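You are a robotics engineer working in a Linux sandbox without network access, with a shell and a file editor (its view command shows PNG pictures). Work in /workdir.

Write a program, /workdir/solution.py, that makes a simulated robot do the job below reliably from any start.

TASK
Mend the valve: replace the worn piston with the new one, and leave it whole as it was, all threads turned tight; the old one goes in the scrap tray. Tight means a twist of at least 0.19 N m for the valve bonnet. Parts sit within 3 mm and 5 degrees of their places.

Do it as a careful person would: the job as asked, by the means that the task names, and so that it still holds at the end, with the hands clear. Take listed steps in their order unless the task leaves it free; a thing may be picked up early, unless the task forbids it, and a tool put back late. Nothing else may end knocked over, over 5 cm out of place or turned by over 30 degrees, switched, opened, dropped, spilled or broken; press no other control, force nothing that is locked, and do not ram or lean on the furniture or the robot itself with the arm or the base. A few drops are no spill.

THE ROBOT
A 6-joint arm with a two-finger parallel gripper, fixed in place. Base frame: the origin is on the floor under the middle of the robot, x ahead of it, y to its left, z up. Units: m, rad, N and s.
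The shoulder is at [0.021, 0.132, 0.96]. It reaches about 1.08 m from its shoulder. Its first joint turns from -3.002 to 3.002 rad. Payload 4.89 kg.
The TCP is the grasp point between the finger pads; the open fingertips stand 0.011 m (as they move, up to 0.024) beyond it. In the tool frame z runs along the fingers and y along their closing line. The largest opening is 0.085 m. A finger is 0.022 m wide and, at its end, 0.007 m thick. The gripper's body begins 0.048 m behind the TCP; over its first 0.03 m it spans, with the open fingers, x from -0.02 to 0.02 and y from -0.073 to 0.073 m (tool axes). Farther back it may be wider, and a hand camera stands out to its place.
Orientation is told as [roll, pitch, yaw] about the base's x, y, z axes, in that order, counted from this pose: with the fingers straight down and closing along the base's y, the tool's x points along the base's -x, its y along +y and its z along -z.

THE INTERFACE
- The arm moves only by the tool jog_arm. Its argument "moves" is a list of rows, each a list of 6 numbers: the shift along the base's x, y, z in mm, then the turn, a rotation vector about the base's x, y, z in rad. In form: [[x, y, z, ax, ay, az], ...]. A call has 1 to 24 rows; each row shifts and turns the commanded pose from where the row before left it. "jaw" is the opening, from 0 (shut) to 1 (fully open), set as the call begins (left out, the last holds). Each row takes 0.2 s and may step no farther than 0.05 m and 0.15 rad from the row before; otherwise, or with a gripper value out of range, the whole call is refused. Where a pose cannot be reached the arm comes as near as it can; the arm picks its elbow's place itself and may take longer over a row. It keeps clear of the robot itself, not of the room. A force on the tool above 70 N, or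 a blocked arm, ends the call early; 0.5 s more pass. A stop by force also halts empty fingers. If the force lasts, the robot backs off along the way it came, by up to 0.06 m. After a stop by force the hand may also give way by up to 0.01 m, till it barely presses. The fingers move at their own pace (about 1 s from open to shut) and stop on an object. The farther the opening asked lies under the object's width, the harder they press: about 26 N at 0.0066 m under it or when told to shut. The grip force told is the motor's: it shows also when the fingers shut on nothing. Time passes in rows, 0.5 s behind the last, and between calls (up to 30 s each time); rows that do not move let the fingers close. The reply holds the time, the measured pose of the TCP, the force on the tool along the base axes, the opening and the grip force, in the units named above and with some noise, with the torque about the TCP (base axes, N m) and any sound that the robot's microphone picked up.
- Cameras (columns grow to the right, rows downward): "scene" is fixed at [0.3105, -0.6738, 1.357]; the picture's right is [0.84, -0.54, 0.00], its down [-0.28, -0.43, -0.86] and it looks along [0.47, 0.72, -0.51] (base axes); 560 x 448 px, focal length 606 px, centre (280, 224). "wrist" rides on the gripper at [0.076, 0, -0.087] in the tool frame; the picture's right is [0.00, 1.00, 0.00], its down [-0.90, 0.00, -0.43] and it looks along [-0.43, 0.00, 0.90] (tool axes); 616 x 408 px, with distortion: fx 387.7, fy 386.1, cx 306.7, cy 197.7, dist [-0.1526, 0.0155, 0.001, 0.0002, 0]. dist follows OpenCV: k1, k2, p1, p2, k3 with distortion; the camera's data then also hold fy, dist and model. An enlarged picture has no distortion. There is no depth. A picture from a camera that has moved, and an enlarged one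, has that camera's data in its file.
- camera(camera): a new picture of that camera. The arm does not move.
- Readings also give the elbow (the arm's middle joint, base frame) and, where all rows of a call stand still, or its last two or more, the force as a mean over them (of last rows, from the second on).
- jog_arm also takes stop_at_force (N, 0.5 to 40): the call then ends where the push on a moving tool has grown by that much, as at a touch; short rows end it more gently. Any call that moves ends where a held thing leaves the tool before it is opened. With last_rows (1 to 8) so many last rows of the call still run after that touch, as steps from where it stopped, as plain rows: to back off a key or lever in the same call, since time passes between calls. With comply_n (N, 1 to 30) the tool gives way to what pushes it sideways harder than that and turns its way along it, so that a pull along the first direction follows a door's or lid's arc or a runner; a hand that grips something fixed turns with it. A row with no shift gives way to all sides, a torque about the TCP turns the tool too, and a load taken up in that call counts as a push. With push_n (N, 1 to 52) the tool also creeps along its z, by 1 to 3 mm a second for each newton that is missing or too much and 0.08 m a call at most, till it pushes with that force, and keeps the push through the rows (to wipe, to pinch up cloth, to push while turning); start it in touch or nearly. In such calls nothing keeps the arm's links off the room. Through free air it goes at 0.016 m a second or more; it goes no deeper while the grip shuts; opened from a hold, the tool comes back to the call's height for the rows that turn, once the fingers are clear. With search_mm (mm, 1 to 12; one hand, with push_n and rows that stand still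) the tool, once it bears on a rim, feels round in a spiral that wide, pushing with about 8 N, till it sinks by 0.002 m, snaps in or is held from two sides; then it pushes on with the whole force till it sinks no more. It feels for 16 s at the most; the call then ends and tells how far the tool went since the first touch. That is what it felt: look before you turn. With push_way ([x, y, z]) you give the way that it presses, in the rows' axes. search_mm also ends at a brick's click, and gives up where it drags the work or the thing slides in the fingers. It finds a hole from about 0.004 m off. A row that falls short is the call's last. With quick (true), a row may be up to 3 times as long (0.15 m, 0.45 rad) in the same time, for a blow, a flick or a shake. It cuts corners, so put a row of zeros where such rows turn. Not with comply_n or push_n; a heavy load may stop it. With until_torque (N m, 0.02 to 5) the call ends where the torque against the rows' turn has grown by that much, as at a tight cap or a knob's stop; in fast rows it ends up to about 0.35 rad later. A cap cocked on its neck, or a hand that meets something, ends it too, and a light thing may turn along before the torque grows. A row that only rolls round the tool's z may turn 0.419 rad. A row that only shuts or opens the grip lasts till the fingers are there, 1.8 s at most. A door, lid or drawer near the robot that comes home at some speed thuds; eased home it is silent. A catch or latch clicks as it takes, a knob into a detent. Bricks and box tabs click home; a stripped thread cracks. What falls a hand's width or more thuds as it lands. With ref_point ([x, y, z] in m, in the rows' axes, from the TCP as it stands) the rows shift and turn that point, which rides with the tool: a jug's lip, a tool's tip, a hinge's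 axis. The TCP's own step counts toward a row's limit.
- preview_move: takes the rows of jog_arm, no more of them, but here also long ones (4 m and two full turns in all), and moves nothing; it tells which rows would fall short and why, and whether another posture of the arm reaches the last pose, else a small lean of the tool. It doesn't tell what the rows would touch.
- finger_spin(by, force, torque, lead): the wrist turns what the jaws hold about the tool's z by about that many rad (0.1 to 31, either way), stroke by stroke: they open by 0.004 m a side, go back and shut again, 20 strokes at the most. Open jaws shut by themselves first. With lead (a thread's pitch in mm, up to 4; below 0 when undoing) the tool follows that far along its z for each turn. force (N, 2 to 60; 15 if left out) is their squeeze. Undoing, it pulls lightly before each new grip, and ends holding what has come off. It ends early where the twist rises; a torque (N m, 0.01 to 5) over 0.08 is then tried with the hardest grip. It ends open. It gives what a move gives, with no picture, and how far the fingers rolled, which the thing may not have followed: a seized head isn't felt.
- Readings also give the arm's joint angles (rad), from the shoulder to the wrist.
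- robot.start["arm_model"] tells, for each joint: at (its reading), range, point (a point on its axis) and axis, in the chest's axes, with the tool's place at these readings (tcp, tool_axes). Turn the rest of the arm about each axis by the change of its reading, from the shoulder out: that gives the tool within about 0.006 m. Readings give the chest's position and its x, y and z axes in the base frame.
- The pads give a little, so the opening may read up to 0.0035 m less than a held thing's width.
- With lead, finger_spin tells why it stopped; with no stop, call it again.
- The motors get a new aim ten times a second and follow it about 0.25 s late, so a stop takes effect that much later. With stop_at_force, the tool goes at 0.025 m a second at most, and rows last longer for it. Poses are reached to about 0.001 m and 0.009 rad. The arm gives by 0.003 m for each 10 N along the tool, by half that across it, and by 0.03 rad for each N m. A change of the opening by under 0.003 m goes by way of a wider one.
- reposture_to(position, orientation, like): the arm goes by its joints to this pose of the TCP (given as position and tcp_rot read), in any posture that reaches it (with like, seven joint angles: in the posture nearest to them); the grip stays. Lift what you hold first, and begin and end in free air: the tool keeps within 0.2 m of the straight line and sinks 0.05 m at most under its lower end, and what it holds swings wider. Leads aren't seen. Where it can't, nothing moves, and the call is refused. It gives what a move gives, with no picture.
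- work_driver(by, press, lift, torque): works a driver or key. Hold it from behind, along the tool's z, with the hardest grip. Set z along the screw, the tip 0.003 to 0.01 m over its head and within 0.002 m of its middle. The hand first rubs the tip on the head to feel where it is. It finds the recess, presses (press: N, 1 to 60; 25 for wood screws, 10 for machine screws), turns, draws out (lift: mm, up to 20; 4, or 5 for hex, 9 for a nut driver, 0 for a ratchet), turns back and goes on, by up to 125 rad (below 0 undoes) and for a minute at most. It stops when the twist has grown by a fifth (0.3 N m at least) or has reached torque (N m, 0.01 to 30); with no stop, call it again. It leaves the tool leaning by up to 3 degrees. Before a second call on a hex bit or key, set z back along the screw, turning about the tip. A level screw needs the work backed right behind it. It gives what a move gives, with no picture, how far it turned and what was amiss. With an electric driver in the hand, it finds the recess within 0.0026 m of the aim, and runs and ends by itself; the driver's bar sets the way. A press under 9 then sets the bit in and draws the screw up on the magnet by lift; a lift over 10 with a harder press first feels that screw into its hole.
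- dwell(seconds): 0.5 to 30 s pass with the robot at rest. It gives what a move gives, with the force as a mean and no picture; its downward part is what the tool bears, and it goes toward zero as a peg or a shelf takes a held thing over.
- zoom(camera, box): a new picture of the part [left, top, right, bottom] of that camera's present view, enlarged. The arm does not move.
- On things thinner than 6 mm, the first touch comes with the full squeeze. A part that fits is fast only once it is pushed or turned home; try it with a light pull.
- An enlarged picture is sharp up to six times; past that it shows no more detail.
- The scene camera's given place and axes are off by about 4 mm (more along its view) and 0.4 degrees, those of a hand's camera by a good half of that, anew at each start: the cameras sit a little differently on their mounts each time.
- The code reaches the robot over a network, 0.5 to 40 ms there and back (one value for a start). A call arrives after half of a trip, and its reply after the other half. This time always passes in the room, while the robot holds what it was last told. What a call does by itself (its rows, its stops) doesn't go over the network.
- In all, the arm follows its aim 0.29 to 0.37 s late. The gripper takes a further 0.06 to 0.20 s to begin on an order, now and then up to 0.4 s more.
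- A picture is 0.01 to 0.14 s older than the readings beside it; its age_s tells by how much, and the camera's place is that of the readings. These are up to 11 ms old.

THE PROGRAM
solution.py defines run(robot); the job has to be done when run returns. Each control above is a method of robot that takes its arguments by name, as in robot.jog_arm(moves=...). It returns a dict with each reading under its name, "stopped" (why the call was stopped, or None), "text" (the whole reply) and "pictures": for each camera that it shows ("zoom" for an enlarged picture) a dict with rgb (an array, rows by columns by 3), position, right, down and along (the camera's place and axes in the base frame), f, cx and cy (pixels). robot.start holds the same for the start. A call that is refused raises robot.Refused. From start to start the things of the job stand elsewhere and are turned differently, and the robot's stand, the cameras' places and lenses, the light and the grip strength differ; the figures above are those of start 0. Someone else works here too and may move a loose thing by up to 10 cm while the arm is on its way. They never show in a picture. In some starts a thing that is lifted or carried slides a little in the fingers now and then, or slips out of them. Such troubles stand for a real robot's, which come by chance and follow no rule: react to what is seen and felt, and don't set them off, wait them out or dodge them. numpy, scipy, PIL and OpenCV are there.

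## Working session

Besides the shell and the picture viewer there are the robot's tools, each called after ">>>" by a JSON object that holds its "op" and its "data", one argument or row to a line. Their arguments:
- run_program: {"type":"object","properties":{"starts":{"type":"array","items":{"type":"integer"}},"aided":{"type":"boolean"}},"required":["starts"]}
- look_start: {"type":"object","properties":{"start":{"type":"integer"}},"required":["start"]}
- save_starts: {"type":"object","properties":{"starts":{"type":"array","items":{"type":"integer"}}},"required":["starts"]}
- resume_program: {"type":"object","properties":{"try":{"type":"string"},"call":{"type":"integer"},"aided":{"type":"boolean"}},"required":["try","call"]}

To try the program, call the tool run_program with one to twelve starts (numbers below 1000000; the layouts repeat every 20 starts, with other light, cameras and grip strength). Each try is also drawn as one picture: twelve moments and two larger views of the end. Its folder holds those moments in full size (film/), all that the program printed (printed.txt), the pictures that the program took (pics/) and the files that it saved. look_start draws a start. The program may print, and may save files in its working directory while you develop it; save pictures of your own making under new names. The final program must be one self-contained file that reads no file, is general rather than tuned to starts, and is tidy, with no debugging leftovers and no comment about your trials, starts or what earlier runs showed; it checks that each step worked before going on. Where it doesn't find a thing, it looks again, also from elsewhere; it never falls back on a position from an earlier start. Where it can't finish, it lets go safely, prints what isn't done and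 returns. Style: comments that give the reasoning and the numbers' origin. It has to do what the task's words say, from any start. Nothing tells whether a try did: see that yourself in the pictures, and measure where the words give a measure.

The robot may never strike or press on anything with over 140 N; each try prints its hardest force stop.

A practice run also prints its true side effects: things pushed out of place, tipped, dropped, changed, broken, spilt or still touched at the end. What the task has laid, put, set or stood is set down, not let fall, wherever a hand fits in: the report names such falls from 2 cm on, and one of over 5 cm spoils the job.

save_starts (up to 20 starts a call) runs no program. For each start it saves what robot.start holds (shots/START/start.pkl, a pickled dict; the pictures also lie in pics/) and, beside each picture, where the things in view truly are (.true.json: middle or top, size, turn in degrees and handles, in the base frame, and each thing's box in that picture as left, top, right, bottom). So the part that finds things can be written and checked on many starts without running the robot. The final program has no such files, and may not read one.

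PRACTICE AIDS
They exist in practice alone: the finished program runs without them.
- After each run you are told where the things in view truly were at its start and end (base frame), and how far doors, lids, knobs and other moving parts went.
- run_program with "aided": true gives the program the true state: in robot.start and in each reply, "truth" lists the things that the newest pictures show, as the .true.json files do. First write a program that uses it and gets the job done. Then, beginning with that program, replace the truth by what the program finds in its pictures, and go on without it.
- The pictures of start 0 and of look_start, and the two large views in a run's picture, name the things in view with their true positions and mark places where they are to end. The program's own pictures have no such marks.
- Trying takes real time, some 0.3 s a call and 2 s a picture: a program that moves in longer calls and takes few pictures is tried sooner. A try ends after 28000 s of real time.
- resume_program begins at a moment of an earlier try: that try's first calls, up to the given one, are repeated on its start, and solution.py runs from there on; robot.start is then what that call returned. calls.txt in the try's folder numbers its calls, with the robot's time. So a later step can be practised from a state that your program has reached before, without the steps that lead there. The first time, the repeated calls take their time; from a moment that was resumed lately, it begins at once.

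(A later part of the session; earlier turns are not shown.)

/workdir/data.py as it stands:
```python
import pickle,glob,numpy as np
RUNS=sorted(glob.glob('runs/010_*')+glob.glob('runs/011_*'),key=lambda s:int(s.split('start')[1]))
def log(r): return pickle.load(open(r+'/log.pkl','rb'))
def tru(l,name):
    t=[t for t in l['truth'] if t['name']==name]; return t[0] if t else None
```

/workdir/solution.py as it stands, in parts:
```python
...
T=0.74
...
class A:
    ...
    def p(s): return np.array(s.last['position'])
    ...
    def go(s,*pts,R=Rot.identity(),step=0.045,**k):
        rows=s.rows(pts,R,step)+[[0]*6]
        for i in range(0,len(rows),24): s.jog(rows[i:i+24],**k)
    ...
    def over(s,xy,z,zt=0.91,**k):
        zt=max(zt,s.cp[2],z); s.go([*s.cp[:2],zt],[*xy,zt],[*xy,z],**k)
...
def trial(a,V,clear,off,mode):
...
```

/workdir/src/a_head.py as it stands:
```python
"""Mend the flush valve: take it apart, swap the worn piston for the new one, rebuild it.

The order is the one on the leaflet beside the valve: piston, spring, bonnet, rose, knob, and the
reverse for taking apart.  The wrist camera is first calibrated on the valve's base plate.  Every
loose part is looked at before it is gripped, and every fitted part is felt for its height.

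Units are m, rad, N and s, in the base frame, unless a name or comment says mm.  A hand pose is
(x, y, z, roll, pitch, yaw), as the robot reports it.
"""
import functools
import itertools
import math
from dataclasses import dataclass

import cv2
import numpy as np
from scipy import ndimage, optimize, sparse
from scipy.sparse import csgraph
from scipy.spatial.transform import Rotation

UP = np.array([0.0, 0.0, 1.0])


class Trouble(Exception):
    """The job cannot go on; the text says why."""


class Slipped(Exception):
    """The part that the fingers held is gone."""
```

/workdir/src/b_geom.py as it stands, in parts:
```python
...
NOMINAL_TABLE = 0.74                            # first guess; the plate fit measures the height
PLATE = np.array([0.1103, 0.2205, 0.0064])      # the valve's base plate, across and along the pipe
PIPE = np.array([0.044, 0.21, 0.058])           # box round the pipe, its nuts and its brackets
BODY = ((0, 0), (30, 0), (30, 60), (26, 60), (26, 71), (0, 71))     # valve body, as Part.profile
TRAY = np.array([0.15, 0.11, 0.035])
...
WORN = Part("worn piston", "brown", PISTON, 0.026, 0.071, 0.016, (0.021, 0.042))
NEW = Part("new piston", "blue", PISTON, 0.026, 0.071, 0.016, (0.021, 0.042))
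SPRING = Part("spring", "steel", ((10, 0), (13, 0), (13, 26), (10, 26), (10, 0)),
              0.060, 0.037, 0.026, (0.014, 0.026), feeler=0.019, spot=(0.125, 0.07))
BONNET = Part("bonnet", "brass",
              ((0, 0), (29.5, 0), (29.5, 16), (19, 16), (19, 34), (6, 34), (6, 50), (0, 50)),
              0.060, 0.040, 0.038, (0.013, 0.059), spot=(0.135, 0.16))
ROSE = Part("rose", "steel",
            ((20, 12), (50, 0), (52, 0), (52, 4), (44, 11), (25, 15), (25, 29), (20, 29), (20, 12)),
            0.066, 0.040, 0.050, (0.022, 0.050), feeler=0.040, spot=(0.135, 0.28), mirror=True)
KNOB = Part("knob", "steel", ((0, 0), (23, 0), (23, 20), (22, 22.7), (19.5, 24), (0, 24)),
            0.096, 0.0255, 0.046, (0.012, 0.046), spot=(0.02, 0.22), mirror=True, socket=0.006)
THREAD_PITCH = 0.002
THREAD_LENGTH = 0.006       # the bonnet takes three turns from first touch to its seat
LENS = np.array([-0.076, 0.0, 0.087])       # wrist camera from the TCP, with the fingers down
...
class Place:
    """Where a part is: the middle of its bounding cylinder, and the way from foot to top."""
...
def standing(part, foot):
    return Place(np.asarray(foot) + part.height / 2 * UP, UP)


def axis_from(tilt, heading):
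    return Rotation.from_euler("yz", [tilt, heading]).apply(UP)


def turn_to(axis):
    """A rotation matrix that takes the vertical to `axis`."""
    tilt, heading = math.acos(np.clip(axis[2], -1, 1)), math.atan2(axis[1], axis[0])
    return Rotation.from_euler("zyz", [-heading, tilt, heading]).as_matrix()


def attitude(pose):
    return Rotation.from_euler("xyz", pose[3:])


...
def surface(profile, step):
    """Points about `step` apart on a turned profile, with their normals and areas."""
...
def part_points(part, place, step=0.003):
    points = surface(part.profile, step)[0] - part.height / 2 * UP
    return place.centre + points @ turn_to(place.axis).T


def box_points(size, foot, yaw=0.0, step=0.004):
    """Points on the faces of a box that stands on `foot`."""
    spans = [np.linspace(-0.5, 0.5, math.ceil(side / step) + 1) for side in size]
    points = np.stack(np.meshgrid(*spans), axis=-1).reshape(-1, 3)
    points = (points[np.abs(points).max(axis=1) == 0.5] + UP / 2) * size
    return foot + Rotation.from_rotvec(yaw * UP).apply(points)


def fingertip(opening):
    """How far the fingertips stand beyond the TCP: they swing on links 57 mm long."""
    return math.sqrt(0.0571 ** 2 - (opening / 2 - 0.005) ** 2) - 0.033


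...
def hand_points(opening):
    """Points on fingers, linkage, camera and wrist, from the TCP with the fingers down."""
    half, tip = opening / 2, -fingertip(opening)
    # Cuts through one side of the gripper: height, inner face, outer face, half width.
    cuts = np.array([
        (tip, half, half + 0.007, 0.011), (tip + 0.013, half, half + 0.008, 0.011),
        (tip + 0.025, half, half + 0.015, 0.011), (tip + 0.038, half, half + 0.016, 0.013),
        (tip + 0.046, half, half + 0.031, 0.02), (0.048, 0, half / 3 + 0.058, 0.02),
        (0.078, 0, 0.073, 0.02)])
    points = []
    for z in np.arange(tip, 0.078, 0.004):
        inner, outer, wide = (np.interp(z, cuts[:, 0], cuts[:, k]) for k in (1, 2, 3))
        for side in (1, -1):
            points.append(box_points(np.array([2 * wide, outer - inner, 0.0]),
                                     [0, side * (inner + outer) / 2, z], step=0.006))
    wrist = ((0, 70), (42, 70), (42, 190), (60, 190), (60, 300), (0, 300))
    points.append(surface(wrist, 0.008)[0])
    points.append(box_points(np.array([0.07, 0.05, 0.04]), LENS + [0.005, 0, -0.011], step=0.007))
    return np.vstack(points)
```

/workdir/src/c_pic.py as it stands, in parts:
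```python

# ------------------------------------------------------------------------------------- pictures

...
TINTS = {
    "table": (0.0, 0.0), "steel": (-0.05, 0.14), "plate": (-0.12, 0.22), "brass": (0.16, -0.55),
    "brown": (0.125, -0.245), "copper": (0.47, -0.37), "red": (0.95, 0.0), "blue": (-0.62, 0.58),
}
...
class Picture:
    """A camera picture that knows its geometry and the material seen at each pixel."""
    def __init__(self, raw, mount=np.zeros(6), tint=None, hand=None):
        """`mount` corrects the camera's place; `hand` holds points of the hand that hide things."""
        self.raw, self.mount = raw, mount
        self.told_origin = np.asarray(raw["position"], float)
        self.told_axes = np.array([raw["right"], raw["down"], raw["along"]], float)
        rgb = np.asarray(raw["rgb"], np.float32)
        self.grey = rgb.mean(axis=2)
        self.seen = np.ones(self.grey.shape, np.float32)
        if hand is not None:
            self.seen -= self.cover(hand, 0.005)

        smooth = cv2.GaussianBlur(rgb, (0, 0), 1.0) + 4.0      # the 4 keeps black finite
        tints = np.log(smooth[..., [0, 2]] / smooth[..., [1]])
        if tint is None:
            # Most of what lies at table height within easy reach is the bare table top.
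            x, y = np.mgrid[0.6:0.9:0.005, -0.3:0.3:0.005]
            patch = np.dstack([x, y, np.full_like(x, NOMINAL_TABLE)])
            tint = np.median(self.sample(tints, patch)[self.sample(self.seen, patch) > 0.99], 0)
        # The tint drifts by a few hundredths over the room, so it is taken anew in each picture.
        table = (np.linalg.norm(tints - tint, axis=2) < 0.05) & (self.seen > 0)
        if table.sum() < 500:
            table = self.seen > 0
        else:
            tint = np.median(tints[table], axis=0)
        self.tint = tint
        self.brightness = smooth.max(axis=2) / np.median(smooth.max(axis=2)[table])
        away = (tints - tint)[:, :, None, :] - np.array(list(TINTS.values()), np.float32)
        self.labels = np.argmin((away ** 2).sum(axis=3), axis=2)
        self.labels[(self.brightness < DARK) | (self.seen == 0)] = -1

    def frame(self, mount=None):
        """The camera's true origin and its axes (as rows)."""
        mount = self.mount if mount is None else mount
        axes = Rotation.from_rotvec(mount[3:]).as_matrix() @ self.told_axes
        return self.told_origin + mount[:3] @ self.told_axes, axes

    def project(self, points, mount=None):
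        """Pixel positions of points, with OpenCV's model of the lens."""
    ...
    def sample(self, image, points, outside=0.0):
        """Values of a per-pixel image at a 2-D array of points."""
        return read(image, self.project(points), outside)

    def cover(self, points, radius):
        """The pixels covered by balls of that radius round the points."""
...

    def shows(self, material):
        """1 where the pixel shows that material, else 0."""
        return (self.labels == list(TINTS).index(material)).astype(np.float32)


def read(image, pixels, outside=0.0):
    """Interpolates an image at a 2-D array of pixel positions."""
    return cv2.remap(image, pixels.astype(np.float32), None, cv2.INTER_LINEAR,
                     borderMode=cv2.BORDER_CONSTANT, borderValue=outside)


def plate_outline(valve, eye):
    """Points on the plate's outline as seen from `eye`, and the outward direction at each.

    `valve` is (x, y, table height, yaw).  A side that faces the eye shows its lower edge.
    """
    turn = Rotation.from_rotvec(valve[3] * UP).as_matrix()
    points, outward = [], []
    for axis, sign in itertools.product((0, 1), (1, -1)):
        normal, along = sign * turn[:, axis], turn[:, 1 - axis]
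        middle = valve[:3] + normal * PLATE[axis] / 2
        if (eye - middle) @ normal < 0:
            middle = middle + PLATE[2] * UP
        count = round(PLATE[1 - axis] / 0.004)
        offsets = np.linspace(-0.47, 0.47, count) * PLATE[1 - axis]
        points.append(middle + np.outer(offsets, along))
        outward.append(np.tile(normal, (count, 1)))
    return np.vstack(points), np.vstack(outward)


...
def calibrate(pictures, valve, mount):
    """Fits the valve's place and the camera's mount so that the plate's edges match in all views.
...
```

View /workdir/v/a.png

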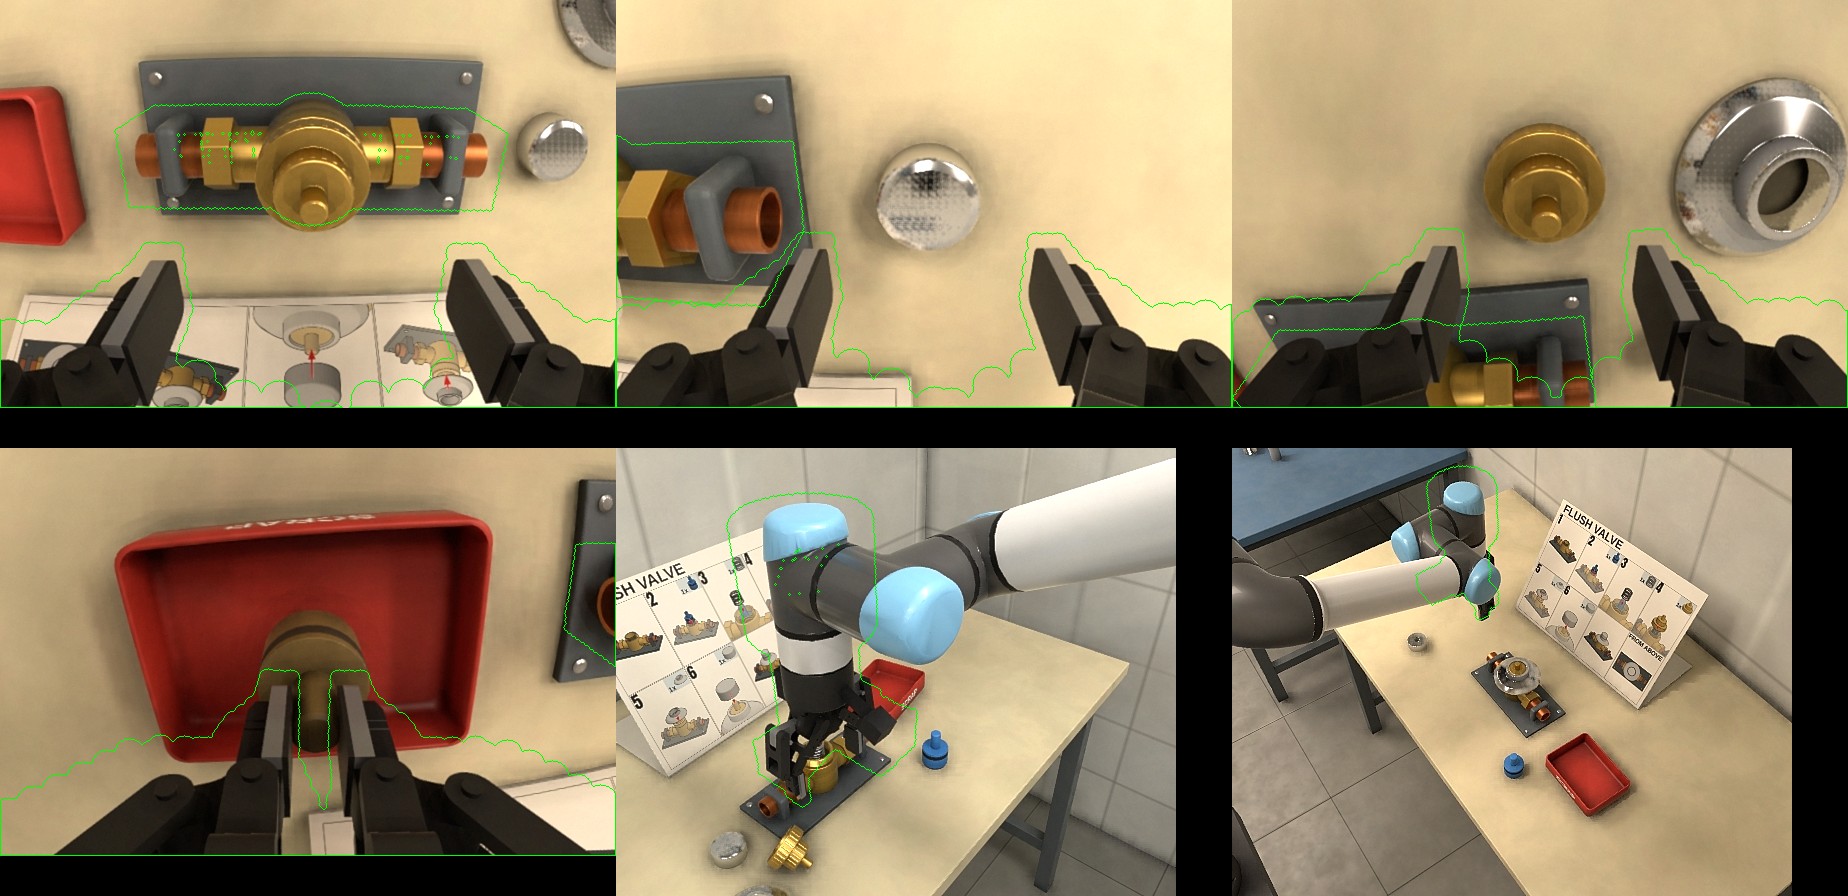

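```bash
cd /workdir && python - <<'E'
import re
s=open('src/b_geom.py').read()
s=s.replace("PIPE = np.array([0.044, 0.21, 0.058])           #","PIPE = np.array([0.04, 0.2, 0.055])             #")
s=s.replace("np.array([0.07, 0.05, 0.04]), LENS + [0.005, 0, -0.011]","np.array([0.05, 0.044, 0.04]), LENS + [-0.003, 0, -0.01]")
s=s.replace("feeler=0.019","feeler=0.021")
open('src/b_geom.py','w').write(s)
s=open('src/c_pic.py').read()
s=s.replace("self.cover(hand, 0.005)","self.cover(hand, 0.004)")
s=s.replace('''            tint = np.median(self.sample(tints, patch)[self.sample(self.seen, patch) > 0.99], 0)
''','''            found = self.sample(tints, patch)[self.sample(self.seen, patch) > 0.99]
            tint = found[np.argmax(KDTree(found).query_ball_point(found, 0.02, return_length=True))]
''')
s=s.replace('''    def shows(self, material):
        """1 where the pixel shows that material, else 0."""
        return (self.labels == list(TINTS).index(material)).astype(np.float32)
''','''    def shows(self, *materials):
        """1 where the pixel shows one of these materials, else 0."""
        return np.isin(self.labels, [list(TINTS).index(m) for m in materials]).astype(np.float32)
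''')
s=s.replace('''def plate_outline(valve, eye):''','''# ------------------------------------------------------------------------------ finding the valve

CELL = 0.005
GRID = np.moveaxis(np.mgrid[0.3:1.3:CELL, -0.8:0.8:CELL], 0, -1)    # all that the arm can reach


def plan(height):
    """The map's cells as points at that height."""
    return np.dstack([GRID, np.full(GRID.shape[:2], height)])


def cells(points):
    """Index of the map's cell under each point."""
    index = np.rint((np.asarray(points)[..., :2] - GRID[0, 0]) / CELL).astype(int)
    return tuple(np.moveaxis(np.clip(index, 0, np.array(GRID.shape[:2]) - 1), -1, 0))


def spot_plate(picture):
    """The valve's rough (x, y, table height, yaw), or None.

    It is a plate-sized patch of the plate's grey with bare table round it; the drawings on the
    leaflet are smaller and lie on white.
    """
    plate = picture.sample(picture.shows("plate"), plan(NOMINAL_TABLE))
    table = picture.sample(picture.shows("table"), plan(NOMINAL_TABLE))
    offsets = np.moveaxis(np.mgrid[-30:31, -30:31], 0, -1) * CELL
    best, valve = 0.25, None        # the valve hides up to half of each of the two
    for yaw in np.radians(np.arange(-90, 90, 5)):
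        turn = Rotation.from_rotvec(yaw * UP).as_matrix()[:2, :2]
        beyond = (np.abs(offsets @ turn) - PLATE[:2] / 2).max(axis=2)
        inside, outside = (beyond < 0) & (beyond > -0.025), (beyond > 0) & (beyond < 0.025)
        score = (cv2.filter2D(plate, -1, inside / inside.sum())
                 * cv2.filter2D(table, -1, outside / outside.sum()))
        if score.max() > best:
            best = score.max()
            valve = np.r_[GRID.reshape(-1, 2)[score.argmax()], NOMINAL_TABLE, yaw]
    return valve


def plate_outline(valve, eye):''')
open('src/c_pic.py','w').write(s)
s=open('src/a_head.py').read()
s=s.replace("from scipy.spatial.transform","from scipy.spatial import KDTree\nfrom scipy.spatial.transform")
open('src/a_head.py','w').write(s)
E
cat > src/d_fit.py <<'E'


# ---------------------------------------------------------------------------- finding the parts

class Sighting:
    """What one picture tells about one part."""

    def __init__(self, part, picture, others):
        """`others` lists (points, materials) of known things; their pixels tell nothing."""
        self.part, self.picture = part, picture
        self.eye = picture.frame()[0]
        telling = (picture.labels >= 0).astype(np.float32)
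        for points, materials in others:
            telling *= 1 - picture.cover(points, 0.004) * picture.shows(*materials)
        self.hit = cv2.GaussianBlur(picture.shows(part.material) * telling, (0, 0), 1.5)
        self.miss = cv2.GaussianBlur(telling, (0, 0), 1.5) - self.hit
        self.shade = (picture.brightness < 0.45) * picture.seen

    def weigh(self, centres, axis, step):
        """For the part at each of these centres: the area (m^2) that looks right, the area that
        looks wrong, and the whole area that should show its material."""
        part, turn = self.part, turn_to(axis)
        points, normals, areas = surface(part.profile, step)
        offsets = (points - part.height / 2 * UP) @ turn.T
        rays = self.eye - centres.mean(axis=0) - offsets
        rays /= np.linalg.norm(rays, axis=1, keepdims=True)
        facing = ((rays @ turn) * normals).sum(axis=1)
        front = facing > 0
        points, normals, offsets, rays, facing = (
            values[front] for values in (points, normals, offsets, rays, facing))
        weights = areas[front] * facing * ~hidden(part, points + 0.0015 * normals, rays @ turn)

        in_socket = (np.hypot(points[:, 0], points[:, 1]) < part.socket) & (normals[:, 2] < -0.9)
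        # The socket is small, but it alone tells the knob's foot from its top: it counts threefold.
        socket_weights = 3 * weights * in_socket
        weights = weights * ~in_socket
        if part.mirror:
            reflected = 2 * facing * (normals @ turn[2]) - rays[:, 2]
            weights = weights * np.clip(0.5 + 2 * reflected, 0, 1)

        pixels = self.picture.project(centres[:, None] + offsets)
        right, wrong = read(self.hit, pixels) @ weights, read(self.miss, pixels) @ weights
        if part.socket:
            shade = read(self.shade, pixels[:, in_socket]) if in_socket.any() else pixels[:, :0, 0]
            right = right + shade @ socket_weights[in_socket]
            wrong = wrong + (1 - shade) @ socket_weights[in_socket]
        return right, wrong, weights.sum() + socket_weights.sum()

    def around(self, centre):
        """The area (m^2) that shows the part's material in and closely round the part."""
        radius = 1.35 * math.hypot(self.part.radius, self.part.height / 2)
        disc = surface(((0, 0), (1000 * radius, 0)), 0.002)
        ray = (self.eye - centre) / np.linalg.norm(self.eye - centre)
        points = centre + disc[0] @ turn_to(ray).T
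        return self.picture.sample(self.hit, points[None])[0] @ disc[2]

    def blobs(self, height, allowed):
        """Middles of part-sized patches of the part's material, the clearest first."""
        image = self.picture.sample(self.hit, plan(height))
        size = self.part.radius / CELL
        response = (cv2.GaussianBlur(image, (0, 0), 0.6 * size)
                    - cv2.GaussianBlur(image, (0, 0), 1.4 * size))
        # A whole part answers with about 0.5, a knob on its side with 0.25.
        peaks = (response == ndimage.maximum_filter(response, 9)) & (response > 0.12) & allowed
        return GRID[peaks][np.argsort(-response[peaks])]


@functools.cache
def section(profile):
    """The part's cut, by radius and height in mm."""
    image = np.zeros((100, 100), np.uint8)
    return cv2.fillPoly(image, [np.rint(profile).astype(np.int32)], 1).T.astype(bool)


def hidden(part, points, rays):
    """Whether the part itself lies between these points and the eye (in the part's own axes)."""
    probes = 1000 * (points[:, None] + np.arange(0.003, 0.045, 0.004)[:, None] * rays[:, None])
    radius = np.clip(np.rint(np.hypot(probes[..., 0], probes[..., 1])), 0, 99).astype(int)
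    height = np.clip(np.rint(probes[..., 2]), -1, 99).astype(int)
    return section(part.profile)[radius, height].any(axis=1)


def rest_height(part, axis):
    """Height of the part's centre over a level surface that it touches."""
    return -part_points(part, Place(np.zeros(3), axis), 0.002)[:, 2].min()


def fit_part(sightings, near, table, any_way):
    """The place of the part that best explains the sightings, and how well (1 is perfect).

    Unless `any_way`, the part is taken to stand upright on the table.
    """
    part = sightings[0].part

    def score(centres, axis, step):
        # A wrong pixel costs less than a right one earns: one sees through the spring's coils.
        areas = [sighting.weigh(centres, axis, step) for sighting in sightings]
        return sum(right - 0.55 * wrong for right, wrong, _ in areas) * 1e6

    def unpack(values, start):
        if not any_way:
            return Place(start.centre + np.r_[values, 0], UP)
        axis = turn_to(start.axis) @ [30 * values[3], 30 * values[4], 1]
        return Place(start.centre + values[:3], axis / np.linalg.norm(axis))

    def refine(start):
        def cost(values):
            place = unpack(values, start)
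            sunk = max(0.0, table + rest_height(part, place.axis) - place.centre[2] - 0.001)
            return 1e5 * sunk - score(place.centre[None], place.axis, 0.002)[0]

        size = 5 if any_way else 2
        simplex = np.vstack([np.zeros(size), 0.004 * np.eye(size)])
        result = optimize.minimize(cost, simplex[0], method="Nelder-Mead", options={
            "initial_simplex": simplex, "xatol": 2e-4, "fatol": 1.0, "maxfev": 250})
        return result.fun, unpack(result.x, start)

    shifts = np.mgrid[-0.016:0.017:0.004, -0.016:0.017:0.004, 0:0.013 if any_way else 0.001:0.012]
    starts = []
    for tilt in np.radians(np.arange(0, 181 if any_way else 1, 30)):
        trials = []
        for heading in np.radians(np.arange(0, 360 if math.sin(tilt) > 0.1 else 1, 24)):
            axis = axis_from(tilt, heading)
            centres = np.r_[near, table + rest_height(part, axis)] + shifts.reshape(3, -1).T
            scores = score(centres, axis, 0.004)
            trials.append((scores.max(), Place(centres[scores.argmax()], axis)))
        starts += sorted(trials, key=lambda trial: -trial[0])[:2]
    starts.sort(key=lambda trial: -trial[0])
    place = min((refine(start) for _, start in starts[:5]), key=lambda result: result[0])[1]

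    # Intersection over union of where the material should be and where it is.
    both = either = 0.0
    for sighting in sightings:
        right, wrong, whole = sighting.weigh(place.centre[None], place.axis, 0.002)
        both += right[0]
        either += max(right[0] + wrong[0], 0.7 * whole)
        either += max(0.0, sighting.around(place.centre) - right[0])
    return place, both / either


def spot_tray(picture, table):
    """The tray's (x, y, yaw), or None: the red box, measured at half the height of its walls."""
    red = picture.sample(picture.shows("red"), plan(table + TRAY[2] / 2)) > 0.5
    patches, count = ndimage.label(red)
    if count:
        patch = patches == np.argmax(np.bincount(patches[red]))
        middle, sides, angle = cv2.minAreaRect(GRID[patch].astype(np.float32))
        # The rim stands nearer to the camera than that height, so it looks a little large.
        if np.abs(np.sort(sides)[::-1] - TRAY[:2] - 0.008).max() < 0.022:
            return np.r_[middle, math.radians(angle if sides[0] > sides[1] else angle + 90)]
    return None
E
cat > src/e_bench.py <<'E'


# ------------------------------------------------------------------------------ map of the table

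class Bench:
    """What is known of the table and of the things on it."""

    def __init__(self, valve):
        self.valve = valve                              # x, y, table height, yaw
        self.bare = np.zeros(GRID.shape[:2], bool)      # table top seen here at some time
        self.viewed = np.zeros(GRID.shape[:2], bool)
        self.tray = None                                # x, y, yaw
        self.places = {}                                # Part -> Place; a held part has none
        self.top = np.ones(GRID.shape[:2], bool)        # table top that is not under the leaflet
        self.leaflet = np.zeros(GRID.shape[:2])         # its height over the table

    @property
    def table(self):
        return self.valve[2]

    def home(self, part):
        return standing(part, self.valve[:3] + part.seat * UP)

    def note(self, picture):
        """Enters where this picture shows the table top."""
        self.bare |= picture.sample(picture.shows("table"), plan(self.table)) > 0.9
        self.viewed |= picture.sample(picture.seen, plan(self.table)) > 0.9

    def outline_table(self):
        """Works out the table's extent and the leaflet from the pictures noted so far."""
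        patches = ndimage.label(ndimage.binary_opening(self.bare, iterations=2))[0]
        bare = patches == np.argmax(np.bincount(patches[patches > 0]))
        hull = cv2.convexHull(np.argwhere(bare.T).astype(np.int32)[:, ::-1][:, ::-1])
        extent = cv2.fillConvexPoly(np.zeros(bare.shape, np.uint8), hull, 1) > 0
        # What covers the table behind the valve and is none of the known things is the leaflet.
        self.leaflet[:] = 0
        unknown = self.viewed & ~bare & (self.heights(spread=6) <= self.table)
        behind = GRID[..., 0] > self.valve[0] + 0.02
        leaflet = ndimage.binary_opening(unknown & behind, iterations=3)
        depth = np.cumsum(np.maximum.accumulate(leaflet, axis=0), axis=0) * CELL
        self.leaflet = np.minimum(2 * depth, 0.27)      # it leans back by 27 degrees, 0.265 high
        self.top = extent & (depth == 0)

    def body_points(self):
        return np.vstack([box_points(PIPE, self.valve[:3], self.valve[3]),
                          surface(BODY, 0.003)[0] + self.valve[:3]])

    def heights(self, spread, without=None):
        """Height of the highest thing in each cell, widened by `spread` cells."""
        things = [self.body_points(), box_points(PLATE, self.valve[:3], self.valve[3])]
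        things += [part_points(part, place) for part, place in self.places.items()
                   if part is not without]
        if self.tray is not None:
            box = box_points(TRAY, np.r_[self.tray[:2], self.table], self.tray[2])
            things.append(box[~self.in_tray(box, 0.006) | (box[:, 2] <= self.table)])
        points = np.vstack(things)
        heights = self.table + self.leaflet
        np.maximum.at(heights, cells(points), points[:, 2])
        reach = np.hypot(*np.mgrid[-spread:spread + 1, -spread:spread + 1]) <= spread + 0.3
        return cv2.dilate(heights, reach.astype(np.uint8))

    def in_tray(self, points, margin):
        """Whether points lie over the tray, at least `margin` from its outer walls."""
        turn = Rotation.from_rotvec(self.tray[2] * UP).as_matrix()[:2, :2]
        return (np.abs((points[..., :2] - self.tray[:2]) @ turn) < TRAY[:2] / 2 - margin).all(-1)

    def sighting(self, part, picture):
        # Dim brass and the fringes of brass and copper look like the worn piston's brown.
        others = [(self.body_points(), ("brass", "copper", "brown"))]
        for other, place in self.places.items():
            if other is not part:
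                others.append((part_points(other, place, 0.004), (other.material, "brown")))
        return Sighting(part, picture, others)

    def edge_distance(self):
        """How far each cell lies from the table's edges and from the leaflet."""
        return ndimage.distance_transform_edt(self.top) * CELL

    def route(self, start, goal, floor):
        """Points from start to goal that keep a carried part low and well over the table."""
        # Each 2 cm of height count like the way once more; so does each 1 cm near an edge.
        toll = 1 + (floor - floor.min()) / 0.02 + np.maximum(0.07 - self.edge_distance(), 0) / 0.01
        number = np.arange(toll.size).reshape(toll.shape)
        pairs = [(number[1:], number[:-1], 1), (number[:, 1:], number[:, :-1], 1),
                 (number[1:, 1:], number[:-1, :-1], 1.42), (number[1:, :-1], number[:-1, 1:], 1.42)]
        links = [(a.ravel(), b.ravel(), length * (toll.flat[a.ravel()] + toll.flat[b.ravel()]))
                 for a, b, length in pairs]
        first, second, cost = (np.concatenate(column) for column in zip(*links))
        graph = sparse.csr_matrix((cost, (first, second)), shape=(toll.size, toll.size))
        onward = csgraph.dijkstra(graph, directed=False, indices=number[cells(goal)],
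                                  return_predecessors=True)[1]
        points, cell = [start[:2]], onward[number[cells(start)]]
        while cell >= 0:
            points.append(GRID.reshape(-1, 2)[cell])
            cell = onward[cell]
        return np.array(points[:-1] + [goal[:2]] if len(points) > 1 else [start[:2], goal[:2]])


def floor_at(heights, pose, points):
    """The lowest TCP height at which the points that ride with the hand clear everything."""
    points = attitude(pose).apply(points)
    return (heights[cells(points + pose[:3])] - points[:, 2]).max()


def floor_map(heights, pose, points):
    """`floor_at` for each cell, with the hand turned as in `pose`."""
    points = attitude(pose).apply(points)
    index = np.rint(points[:, :2] / CELL).astype(int)
    pad = np.abs(index).max()
    underside = np.full((2 * pad + 1, 2 * pad + 1), np.inf)
    np.minimum.at(underside, tuple((index + pad).T), points[:, 2])
    padded, floor = np.pad(heights, pad, mode="edge"), np.full(heights.shape, -np.inf)
    for i, j in np.argwhere(np.isfinite(underside)):
        window = padded[i:i + heights.shape[0], j:j + heights.shape[1]]
        np.maximum(floor, window - underside[i, j], out=floor)
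    return floor
E
cat > src/f_arm.py <<'E'


# -------------------------------------------------------------------------------------- the arm

OPEN = 0.085
YAW_LIMIT = 2.6     # the last joint turns 3.05 rad each way, and the first uses up to 0.4 of that
STILL = [0.0] * 6


def rows_between(start, goal, pace):
    """Rows for jog_arm from pose to pose.  Going by the angles keeps the wrist inside its range."""
    count = max(math.ceil(np.linalg.norm((goal - start)[:3]) / pace - 1e-6),
                math.ceil(np.abs((goal - start)[3:]).sum() / 0.145 - 1e-3), 0)
    return [[*1000 * (b - a)[:3], *(attitude(b) * attitude(a).inv()).as_rotvec()]
            for a, b in itertools.pairwise(np.linspace(start, goal, count + 1))]


def at_height(pose, z):
    return np.r_[pose[:2], z, pose[3:]]


class Arm:
    """Absolute moves on top of jog_arm's relative ones, and a watch on what the fingers hold."""

    def __init__(self, robot):
        self.robot, self.reading = robot, robot.start
        self.aim = self.pose        # the commanded pose, which the rows count from
        self.hold = None            # the opening while a part is held

    @property
    def pose(self):
        return np.r_[self.reading["position"], self.reading["tcp_rot"]]

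    @property
    def opening(self):
        return self.reading["opening"]

    def jog(self, rows, **options):
        """Runs up to 24 rows and tells whether something ended them early."""
        rows = np.array(rows, float)
        self.reading = self.robot.jog_arm(moves=rows.tolist(), **options)
        stopped = self.reading["stopped"] or ""
        start, turn = self.aim, attitude(self.aim)
        for row in rows:
            turn = Rotation.from_rotvec(row[3:]) * turn
        self.aim = np.r_[start[:3] + rows[:, :3].sum(axis=0) / 1000, turn.as_euler("xyz")]
        if "row's line" in stopped:
            line = (self.aim - start)[:3] / np.linalg.norm((self.aim - start)[:3])
            self.aim[:3] = start[:3] + line * (line @ (self.pose - start)[:3])
        elif stopped or "push_n" in options or not self.is_at(self.aim, 0.008):
            self.aim = self.pose    # after a stop, or out of reach, the robot counts from here
        if self.hold is not None and (self.opening < self.hold - 0.004 or "left the" in stopped):
            self.hold = None
            raise Slipped
        return bool(stopped)

    def is_at(self, pose, within):
        error = np.abs(self.pose - pose)
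        return error[:3].max() < within and error[3:].max() < 8 * within

    def move(self, *poses, pace=0.045, opening=None):
        """Goes through the poses in free air, `pace` per row, and lets the arm come to rest."""
        rows = []
        for start, goal in itertools.pairwise([self.aim, *poses]):
            rows += rows_between(start, goal, pace)
        rows += [STILL] * 2
        options = {} if opening is None else {"jaw": min(opening / OPEN, 1.0)}
        for first in range(0, len(rows), 24):
            if self.jog(rows[first:first + 24], **options):
                raise Trouble("the arm met something on its way")

    def reaches(self, pose):
        poses = np.linspace(self.aim, pose, 13)
        rows = [[*1000 * (b - a)[:3], *(attitude(b) * attitude(a).inv()).as_rotvec()]
                for a, b in itertools.pairwise(poses)]
        return "would fall short" not in self.robot.preview_move(moves=np.array(rows).tolist())

    def settle(self, point):
        """Friction in the joints leaves up to 1.5 mm; asking for the rest again removes it."""
        for _ in range(3):
            error = point - self.pose[:3]
            if np.abs(error[:2]).max() < 0.0005 and abs(error[2]) < 0.001:
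                break
            self.jog([[*800 * np.clip(error, -0.005, 0.005), 0, 0, 0]])

    def feel(self, z, force):
        """Goes straight up or down to that height, gently; True if that force ended it first."""
        way = z - self.aim[2]
        count = int(np.clip(abs(way) / 0.003, 1, 24))
        return self.jog([[0, 0, 1000 * way / count, 0, 0, 0]] * count, stop_at_force=force)

    def search(self, force):
        """Feels round for the hole under the held part and pushes it in."""
        self.jog([STILL] * 2, push_n=force, search_mm=5)

    def spin(self, angle, on_thread=False, **options):
        """Turns about the vertical, counter-clockwise from above, following the thread if asked."""
        count = max(1, math.ceil(abs(angle) / 0.4))
        rise = 1000 * THREAD_PITCH * angle / (2 * math.pi) if on_thread else 0.0
        return self.jog([[0, 0, rise / count, 0, 0, angle / count]] * count, **options)

    def jaws(self, opening):
        self.hold = None
        self.jog([STILL], jaw=min(opening / OPEN, 1.0))

    def shut_on(self, width):
        """Shuts the fingers; True if they now hold something of that width."""
        self.jaws(0.0)
        if -0.0045 < self.opening - width < 0.003:      # the pads give by up to 3.5 mm
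            self.hold = self.opening
        return self.hold is not None

    def twist(self):
        """Torque on the hand about the vertical: a mean, as single readings scatter by 0.03."""
        readings = []
        for _ in range(3):
            self.jog([STILL])
            readings.append(self.reading["wrist_torque"][2])
        return np.mean(readings)
E
cat > src/g_job.py <<'E'


# -------------------------------------------------------------------------------------- the job

NEAR, FAR = 0.25, 0.45      # camera to table for a close look and for an overview
ROOM = 0.024                # the fingers open by this much more than the part is wide
CLEARANCE = 0.012           # a carried part passes this far over everything
TIGHT = 0.32                # N m; 0.19 is asked, and the bonnet came undone at about 0.35
TRIES = 5


class Mechanic:
    def __init__(self, robot):
        self.robot, self.arm = robot, Arm(robot)
        self.bench = None
        self.mount, self.tint = np.zeros(6), None
        self.part = None            # the part in the fingers
        self.load = None            # its points, in the hand's axes
        self.doubtful = set()       # parts that may not be standing upright on the table
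        # The camera's told place and the TCP reading disagree by about 1 mm.  The fingers go by
        # the TCP reading, so the camera is placed from that, by its lever in its own axes.
        first = Picture(robot.start["pictures"]["wrist"], tint=np.zeros(2))
        self.lever = first.told_axes @ (first.told_origin - self.arm.pose[:3])

    # ---- moving

    def bulk(self, opening):
        """Points of the hand and of what it holds."""
        points = hand_points(round(min(opening, OPEN), 3))
        return points if self.part is None else np.vstack([points, self.load])

    def travel(self, goal, opening):
        """Takes the empty hand over everything to the goal, or as low over it as is safe."""
        arm, heights = self.arm, self.bench.heights(spread=2)
        points = np.vstack([self.bulk(arm.opening), self.bulk(opening)])
        way = np.abs(goal - arm.aim) @ [1, 1, 0, 0.1, 0.1, 0.1]
        floors = [floor_at(heights, pose, points) + 0.015
                  for pose in np.linspace(arm.aim, goal, 2 + int(way / 0.01))]
        # A thing that has been moved is not on the map; 0.11 m clears the tallest loose one.
        top = max(*floors, self.bench.table + 0.11 if way > 0.01 else 0)
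        if arm.aim[2] < top - 0.015:
            arm.move(at_height(arm.aim, top))
        arm.move(at_height(goal, max(top, goal[2])), at_height(goal, max(floors[-1], goal[2])),
                 opening=opening)

    def carry(self, goal):
        """Takes the held part over the goal, all the way as low as the things on the table allow."""
        arm, heights = self.arm, self.bench.heights(spread=2)
        points = self.bulk(arm.opening)
        route = self.bench.route(arm.aim, goal, floor_map(heights, arm.aim, points))
        legs = math.ceil(max(len(route) / 4, np.abs(goal - arm.aim)[3:].sum() / 0.14))
        along = np.linspace(0, len(route) - 1, legs + 1)
        knots = np.linspace(arm.aim, goal, legs + 1)
        for k in (0, 1):
            knots[:, k] = np.interp(along, np.arange(len(route)), route[:, k])
        floors = [max(floor_at(heights, pose, points) for pose in np.linspace(a, b, 5))
                  for a, b in itertools.pairwise(knots)]
        knots[:, 2] = np.maximum(floors[:1] + floors, floors + floors[-1:]) + CLEARANCE
        arm.move(*knots, pace=0.03)

    def free_spot(self, wish, angles, points, radius):
        """The pose nearest to `wish` where these points can come down to the bare table."""
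        bench = self.bench
        floor = floor_map(bench.heights(spread=3), np.r_[0, 0, 0, angles], points)
        free = (floor < floor.min() + 0.001) & (bench.edge_distance() > radius + 0.045)
        for _ in range(10):
            if free.any():
                spot = GRID[free][np.argmin(np.linalg.norm(GRID[free] - wish, axis=1))]
                pose = np.r_[spot, floor.min(), angles]
                if self.arm.reaches(pose + [0, 0, 0.1, 0, 0, 0]):
                    return pose
                free &= np.linalg.norm(GRID - spot, axis=2) > 0.06
        raise Trouble("no free place on the table")

    # ---- looking

    def picture(self):
        reply = self.robot.camera(camera="wrist")
        raw, pose = dict(reply["pictures"]["wrist"]), self.arm.pose
        raw["position"] = pose[:3] + self.lever @ [raw["right"], raw["down"], raw["along"]]
        points = self.bulk(self.arm.opening)
        fingers = pose[:3] + attitude(pose).apply(points[points[:, 2] < 0.045])
        picture = Picture(raw, self.mount, self.tint, fingers)
        if self.tint is None:
            self.tint = picture.tint
        return picture

    def view_pose(self, point, distance, angles):
        """The pose that shows the point above the fingers, 18 degrees from the tool's axis."""
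        turn = Rotation.from_euler("xyz", angles)
        pose = np.r_[point - turn.apply(LENS + distance * axis_from(math.radians(162), 0)), angles]
        for _ in range(15):
            if self.arm.reaches(pose):
                break
            pose[:2] *= 0.97        # from nearer the robot the point is still in the picture
        return pose

    def look(self, xy, distance, angles=(0, 0, 0)):
        point = np.r_[xy[:2], self.bench.table + 0.02]
        self.travel(self.view_pose(point, distance, angles), OPEN)
        return self.picture()

    def overview_points(self, sideways):
        """Where to aim to see the table from its front edge to the leaflet."""
        return [self.bench.valve[:2] + [dx, dy]
                for k, dy in enumerate(sideways) for dx in (-0.16, 0.02)[::(-1) ** k]]

    def find_valve(self):
        """Spots the plate, then calibrates the camera on it from all sides."""
        arm = self.arm
        rough = spot_plate(Picture(self.robot.start["pictures"]["scene"]))
        guesses = [] if rough is None else [rough[:2]]
        guesses += [np.array([x, y]) for x in (0.8, 0.6) for y in (0.0, -0.35, 0.35)]
        for guess in guesses:
            # Nothing is mapped yet, so the hand keeps above the leaflet's top.
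            pose = self.view_pose(np.r_[guess, NOMINAL_TABLE], FAR, (0, 0, 0))
            arm.move(at_height(arm.aim, max(arm.aim[2], pose[2])), pose, opening=OPEN)
            pictures = [self.picture()]
            valve = spot_plate(pictures[0])
            if valve is not None:
                break
            self.tint = None
        else:
            raise Trouble("the valve is not to be seen")
        valve, _, _ = calibrate(pictures, valve, self.mount)
        self.bench = Bench(valve)
        self.bench.places = {part: self.bench.home(part)
                             for part in (WORN, SPRING, BONNET, ROSE, KNOB)}
        # Leaning views tell heights and the camera's turn; turned ones tell its sideways offset.
        for angles in ((0.45, 0, 0), (-0.45, 0, 0), (0, 0, -1.57), (0, 0, 0), (0, 0, 1.57)):
            pictures.append(self.look(valve, 0.29, angles))
        valve, self.mount, matches = calibrate(pictures, valve, self.mount)
        if matches < 250:           # a good fit has about 600
            raise Trouble("the valve's plate does not match its model")
        self.bench.valve = valve
        self.bench.places = {part: self.bench.home(part) for part in self.bench.places}
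        for picture in pictures:
            picture.mount = self.mount
            self.bench.note(picture)

    def survey(self):
        """Maps the table, and finds the tray and the new piston."""
        bench, blobs = self.bench, []
        for point in self.overview_points((0.2, -0.2)):
            picture = self.look(point, FAR)
            bench.note(picture)
            tray = spot_tray(picture, bench.table)
            bench.tray = bench.tray if tray is None else tray
            blobs += list(bench.sighting(NEW, picture).blobs(bench.table + 0.03, bench.top)[:1])
        bench.outline_table()
        self.find_tray()
        blobs = [blob for blob in blobs if bench.top[cells(blob)]]
        self.find(NEW, blobs[0] if blobs else bench.valve[:2])

    def find_tray(self):
        bench = self.bench
        points = [] if bench.tray is None else [bench.tray[:2]]
        for point in points + self.overview_points((-0.2, -0.5, 0.2, 0.5)):
            tray = spot_tray(self.look(point, 0.33 if points and point is points[0] else FAR),
                             bench.table)
            if tray is not None:
                bench.tray = tray
                return
        raise Trouble("the scrap tray is not to be seen")

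    def blobs(self, part, picture):
        bench = self.bench
        sighting = bench.sighting(part, picture)
        allowed = ndimage.binary_dilation(bench.top, iterations=2)
        return sighting, sighting.blobs(bench.table + 0.02, allowed)[:3]

    def examine(self, part, xy):
        """Looks closely at a patch that may be the part; returns its place or None."""
        bench = self.bench
        sighting, blobs = self.blobs(part, self.look(xy, NEAR))
        blobs = [blob for blob in blobs if np.linalg.norm(blob - xy) < 0.035]
        if not blobs:
            return None
        if part not in self.doubtful:
            place, quality = fit_part([sighting], blobs[0], bench.table, any_way=False)
            if quality > 0.75:
                return place
        sightings = [sighting] + [bench.sighting(part, self.look(blobs[0], NEAR, angles))
                                  for angles in ((0.55, 0, 0), (0, -0.35, 0), (-0.55, 0, 0))]
        place, quality = fit_part(sightings, blobs[0], bench.table, any_way=True)
        return place if quality > 0.55 else None

    def find(self, part, last_seen):
        """Finds a loose part: where it was, else on the whole table, outward from there."""
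        self.bench.places.pop(part, None)
        points = sorted(self.overview_points((-0.5, -0.2, 0.2, 0.5)),
                        key=lambda point: np.linalg.norm(point - last_seen[:2]))

        def candidates():
            yield last_seen[:2]
            for point in [last_seen, *points]:
                yield from self.blobs(part, self.look(point, FAR))[1]

        for xy in candidates():
            place = self.examine(part, xy)
            if place is not None:
                self.bench.places[part] = place
                return place
        raise Trouble(f"the {part.name} is not to be seen")

    # ---- gripping and letting go

    def pinch(self, part, place, pose, width):
        """Comes down round the part and grips it; False if the fingers do not meet that width."""
        arm = self.arm
        self.travel(pose, width + ROOM)
        arm.settle(at_height(pose, arm.aim[2])[:3])
        if not arm.feel(pose[2], 8):
            arm.settle(pose[:3])
            if arm.shut_on(width):
                self.part = part
                self.load = attitude(pose).inv().apply(part_points(part, place) - pose[:3])
                self.bench.places.pop(part, None)
                return True
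            arm.jaws(width + ROOM)
        arm.move(at_height(arm.aim, arm.aim[2] + 0.06))
        return False

    def let_go(self):
        """Opens the fingers and enters the part where they leave it."""
        arm, part = self.arm, self.part
        self.bench.places[part] = standing(part, arm.pose[:3] - part.grip * UP)
        self.part = None
        arm.jaws(arm.opening + 0.02)

    def set_down(self):
        """Lowers the held part till it touches, and lets go."""
        lowest = floor_at(np.full(GRID.shape[:2], self.bench.table), self.arm.aim, self.load)
        if not self.arm.feel(lowest - 0.02, 3):
            raise Slipped
        self.let_go()

    def after_slip(self):
        """Frees the hand, and notes that the part lies somewhere near."""
        arm, part = self.arm, self.part
        arm.hold, self.part = None, None
        arm.jaws(0.0)
        if arm.opening > 0.004:     # it has only slid to a thinner place: it must not fall
            arm.feel(self.bench.table + 0.025, 3)
        if part is not None:
            print(f"the {part.name} slipped")
            self.doubtful.add(part)
            self.bench.places[part] = standing(part, np.r_[arm.pose[:2], self.bench.table])
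        arm.jaws(min(arm.opening + 0.02, OPEN))
        arm.move(at_height(arm.aim, max(arm.aim[2] + 0.03, self.bench.table + 0.15)))
        self.robot.dwell(seconds=4)     # a round part may still be rolling

    def fetch(self, part):
        """Grips a loose part upright, after standing it up if it has fallen over."""
        bench = self.bench
        for _ in range(2 * TRIES):
            place = self.find(part, bench.places[part].centre)
            if not place.upright:
                self.stand_up(part, place)
                continue
            tcp = place.centre + (part.grip - part.height / 2) * UP
            heights, points = bench.heights(spread=1, without=part), self.bulk(part.width + ROOM)
            poses = [np.r_[tcp, 0, 0, yaw] for yaw in (0, 0.5, -0.5, 1, -1, 1.57, -1.57)]
            pose = min(poses, key=lambda pose: max(floor_at(heights, pose, points), tcp[2] - 0.001))
            if self.pinch(part, place, pose, part.width):
                return
            self.doubtful.add(part)
        raise Trouble(f"the {part.name} cannot be gripped")

    def lying_grips(self, part, place):
        """Ways to grip a fallen part across its widest band, the best first.

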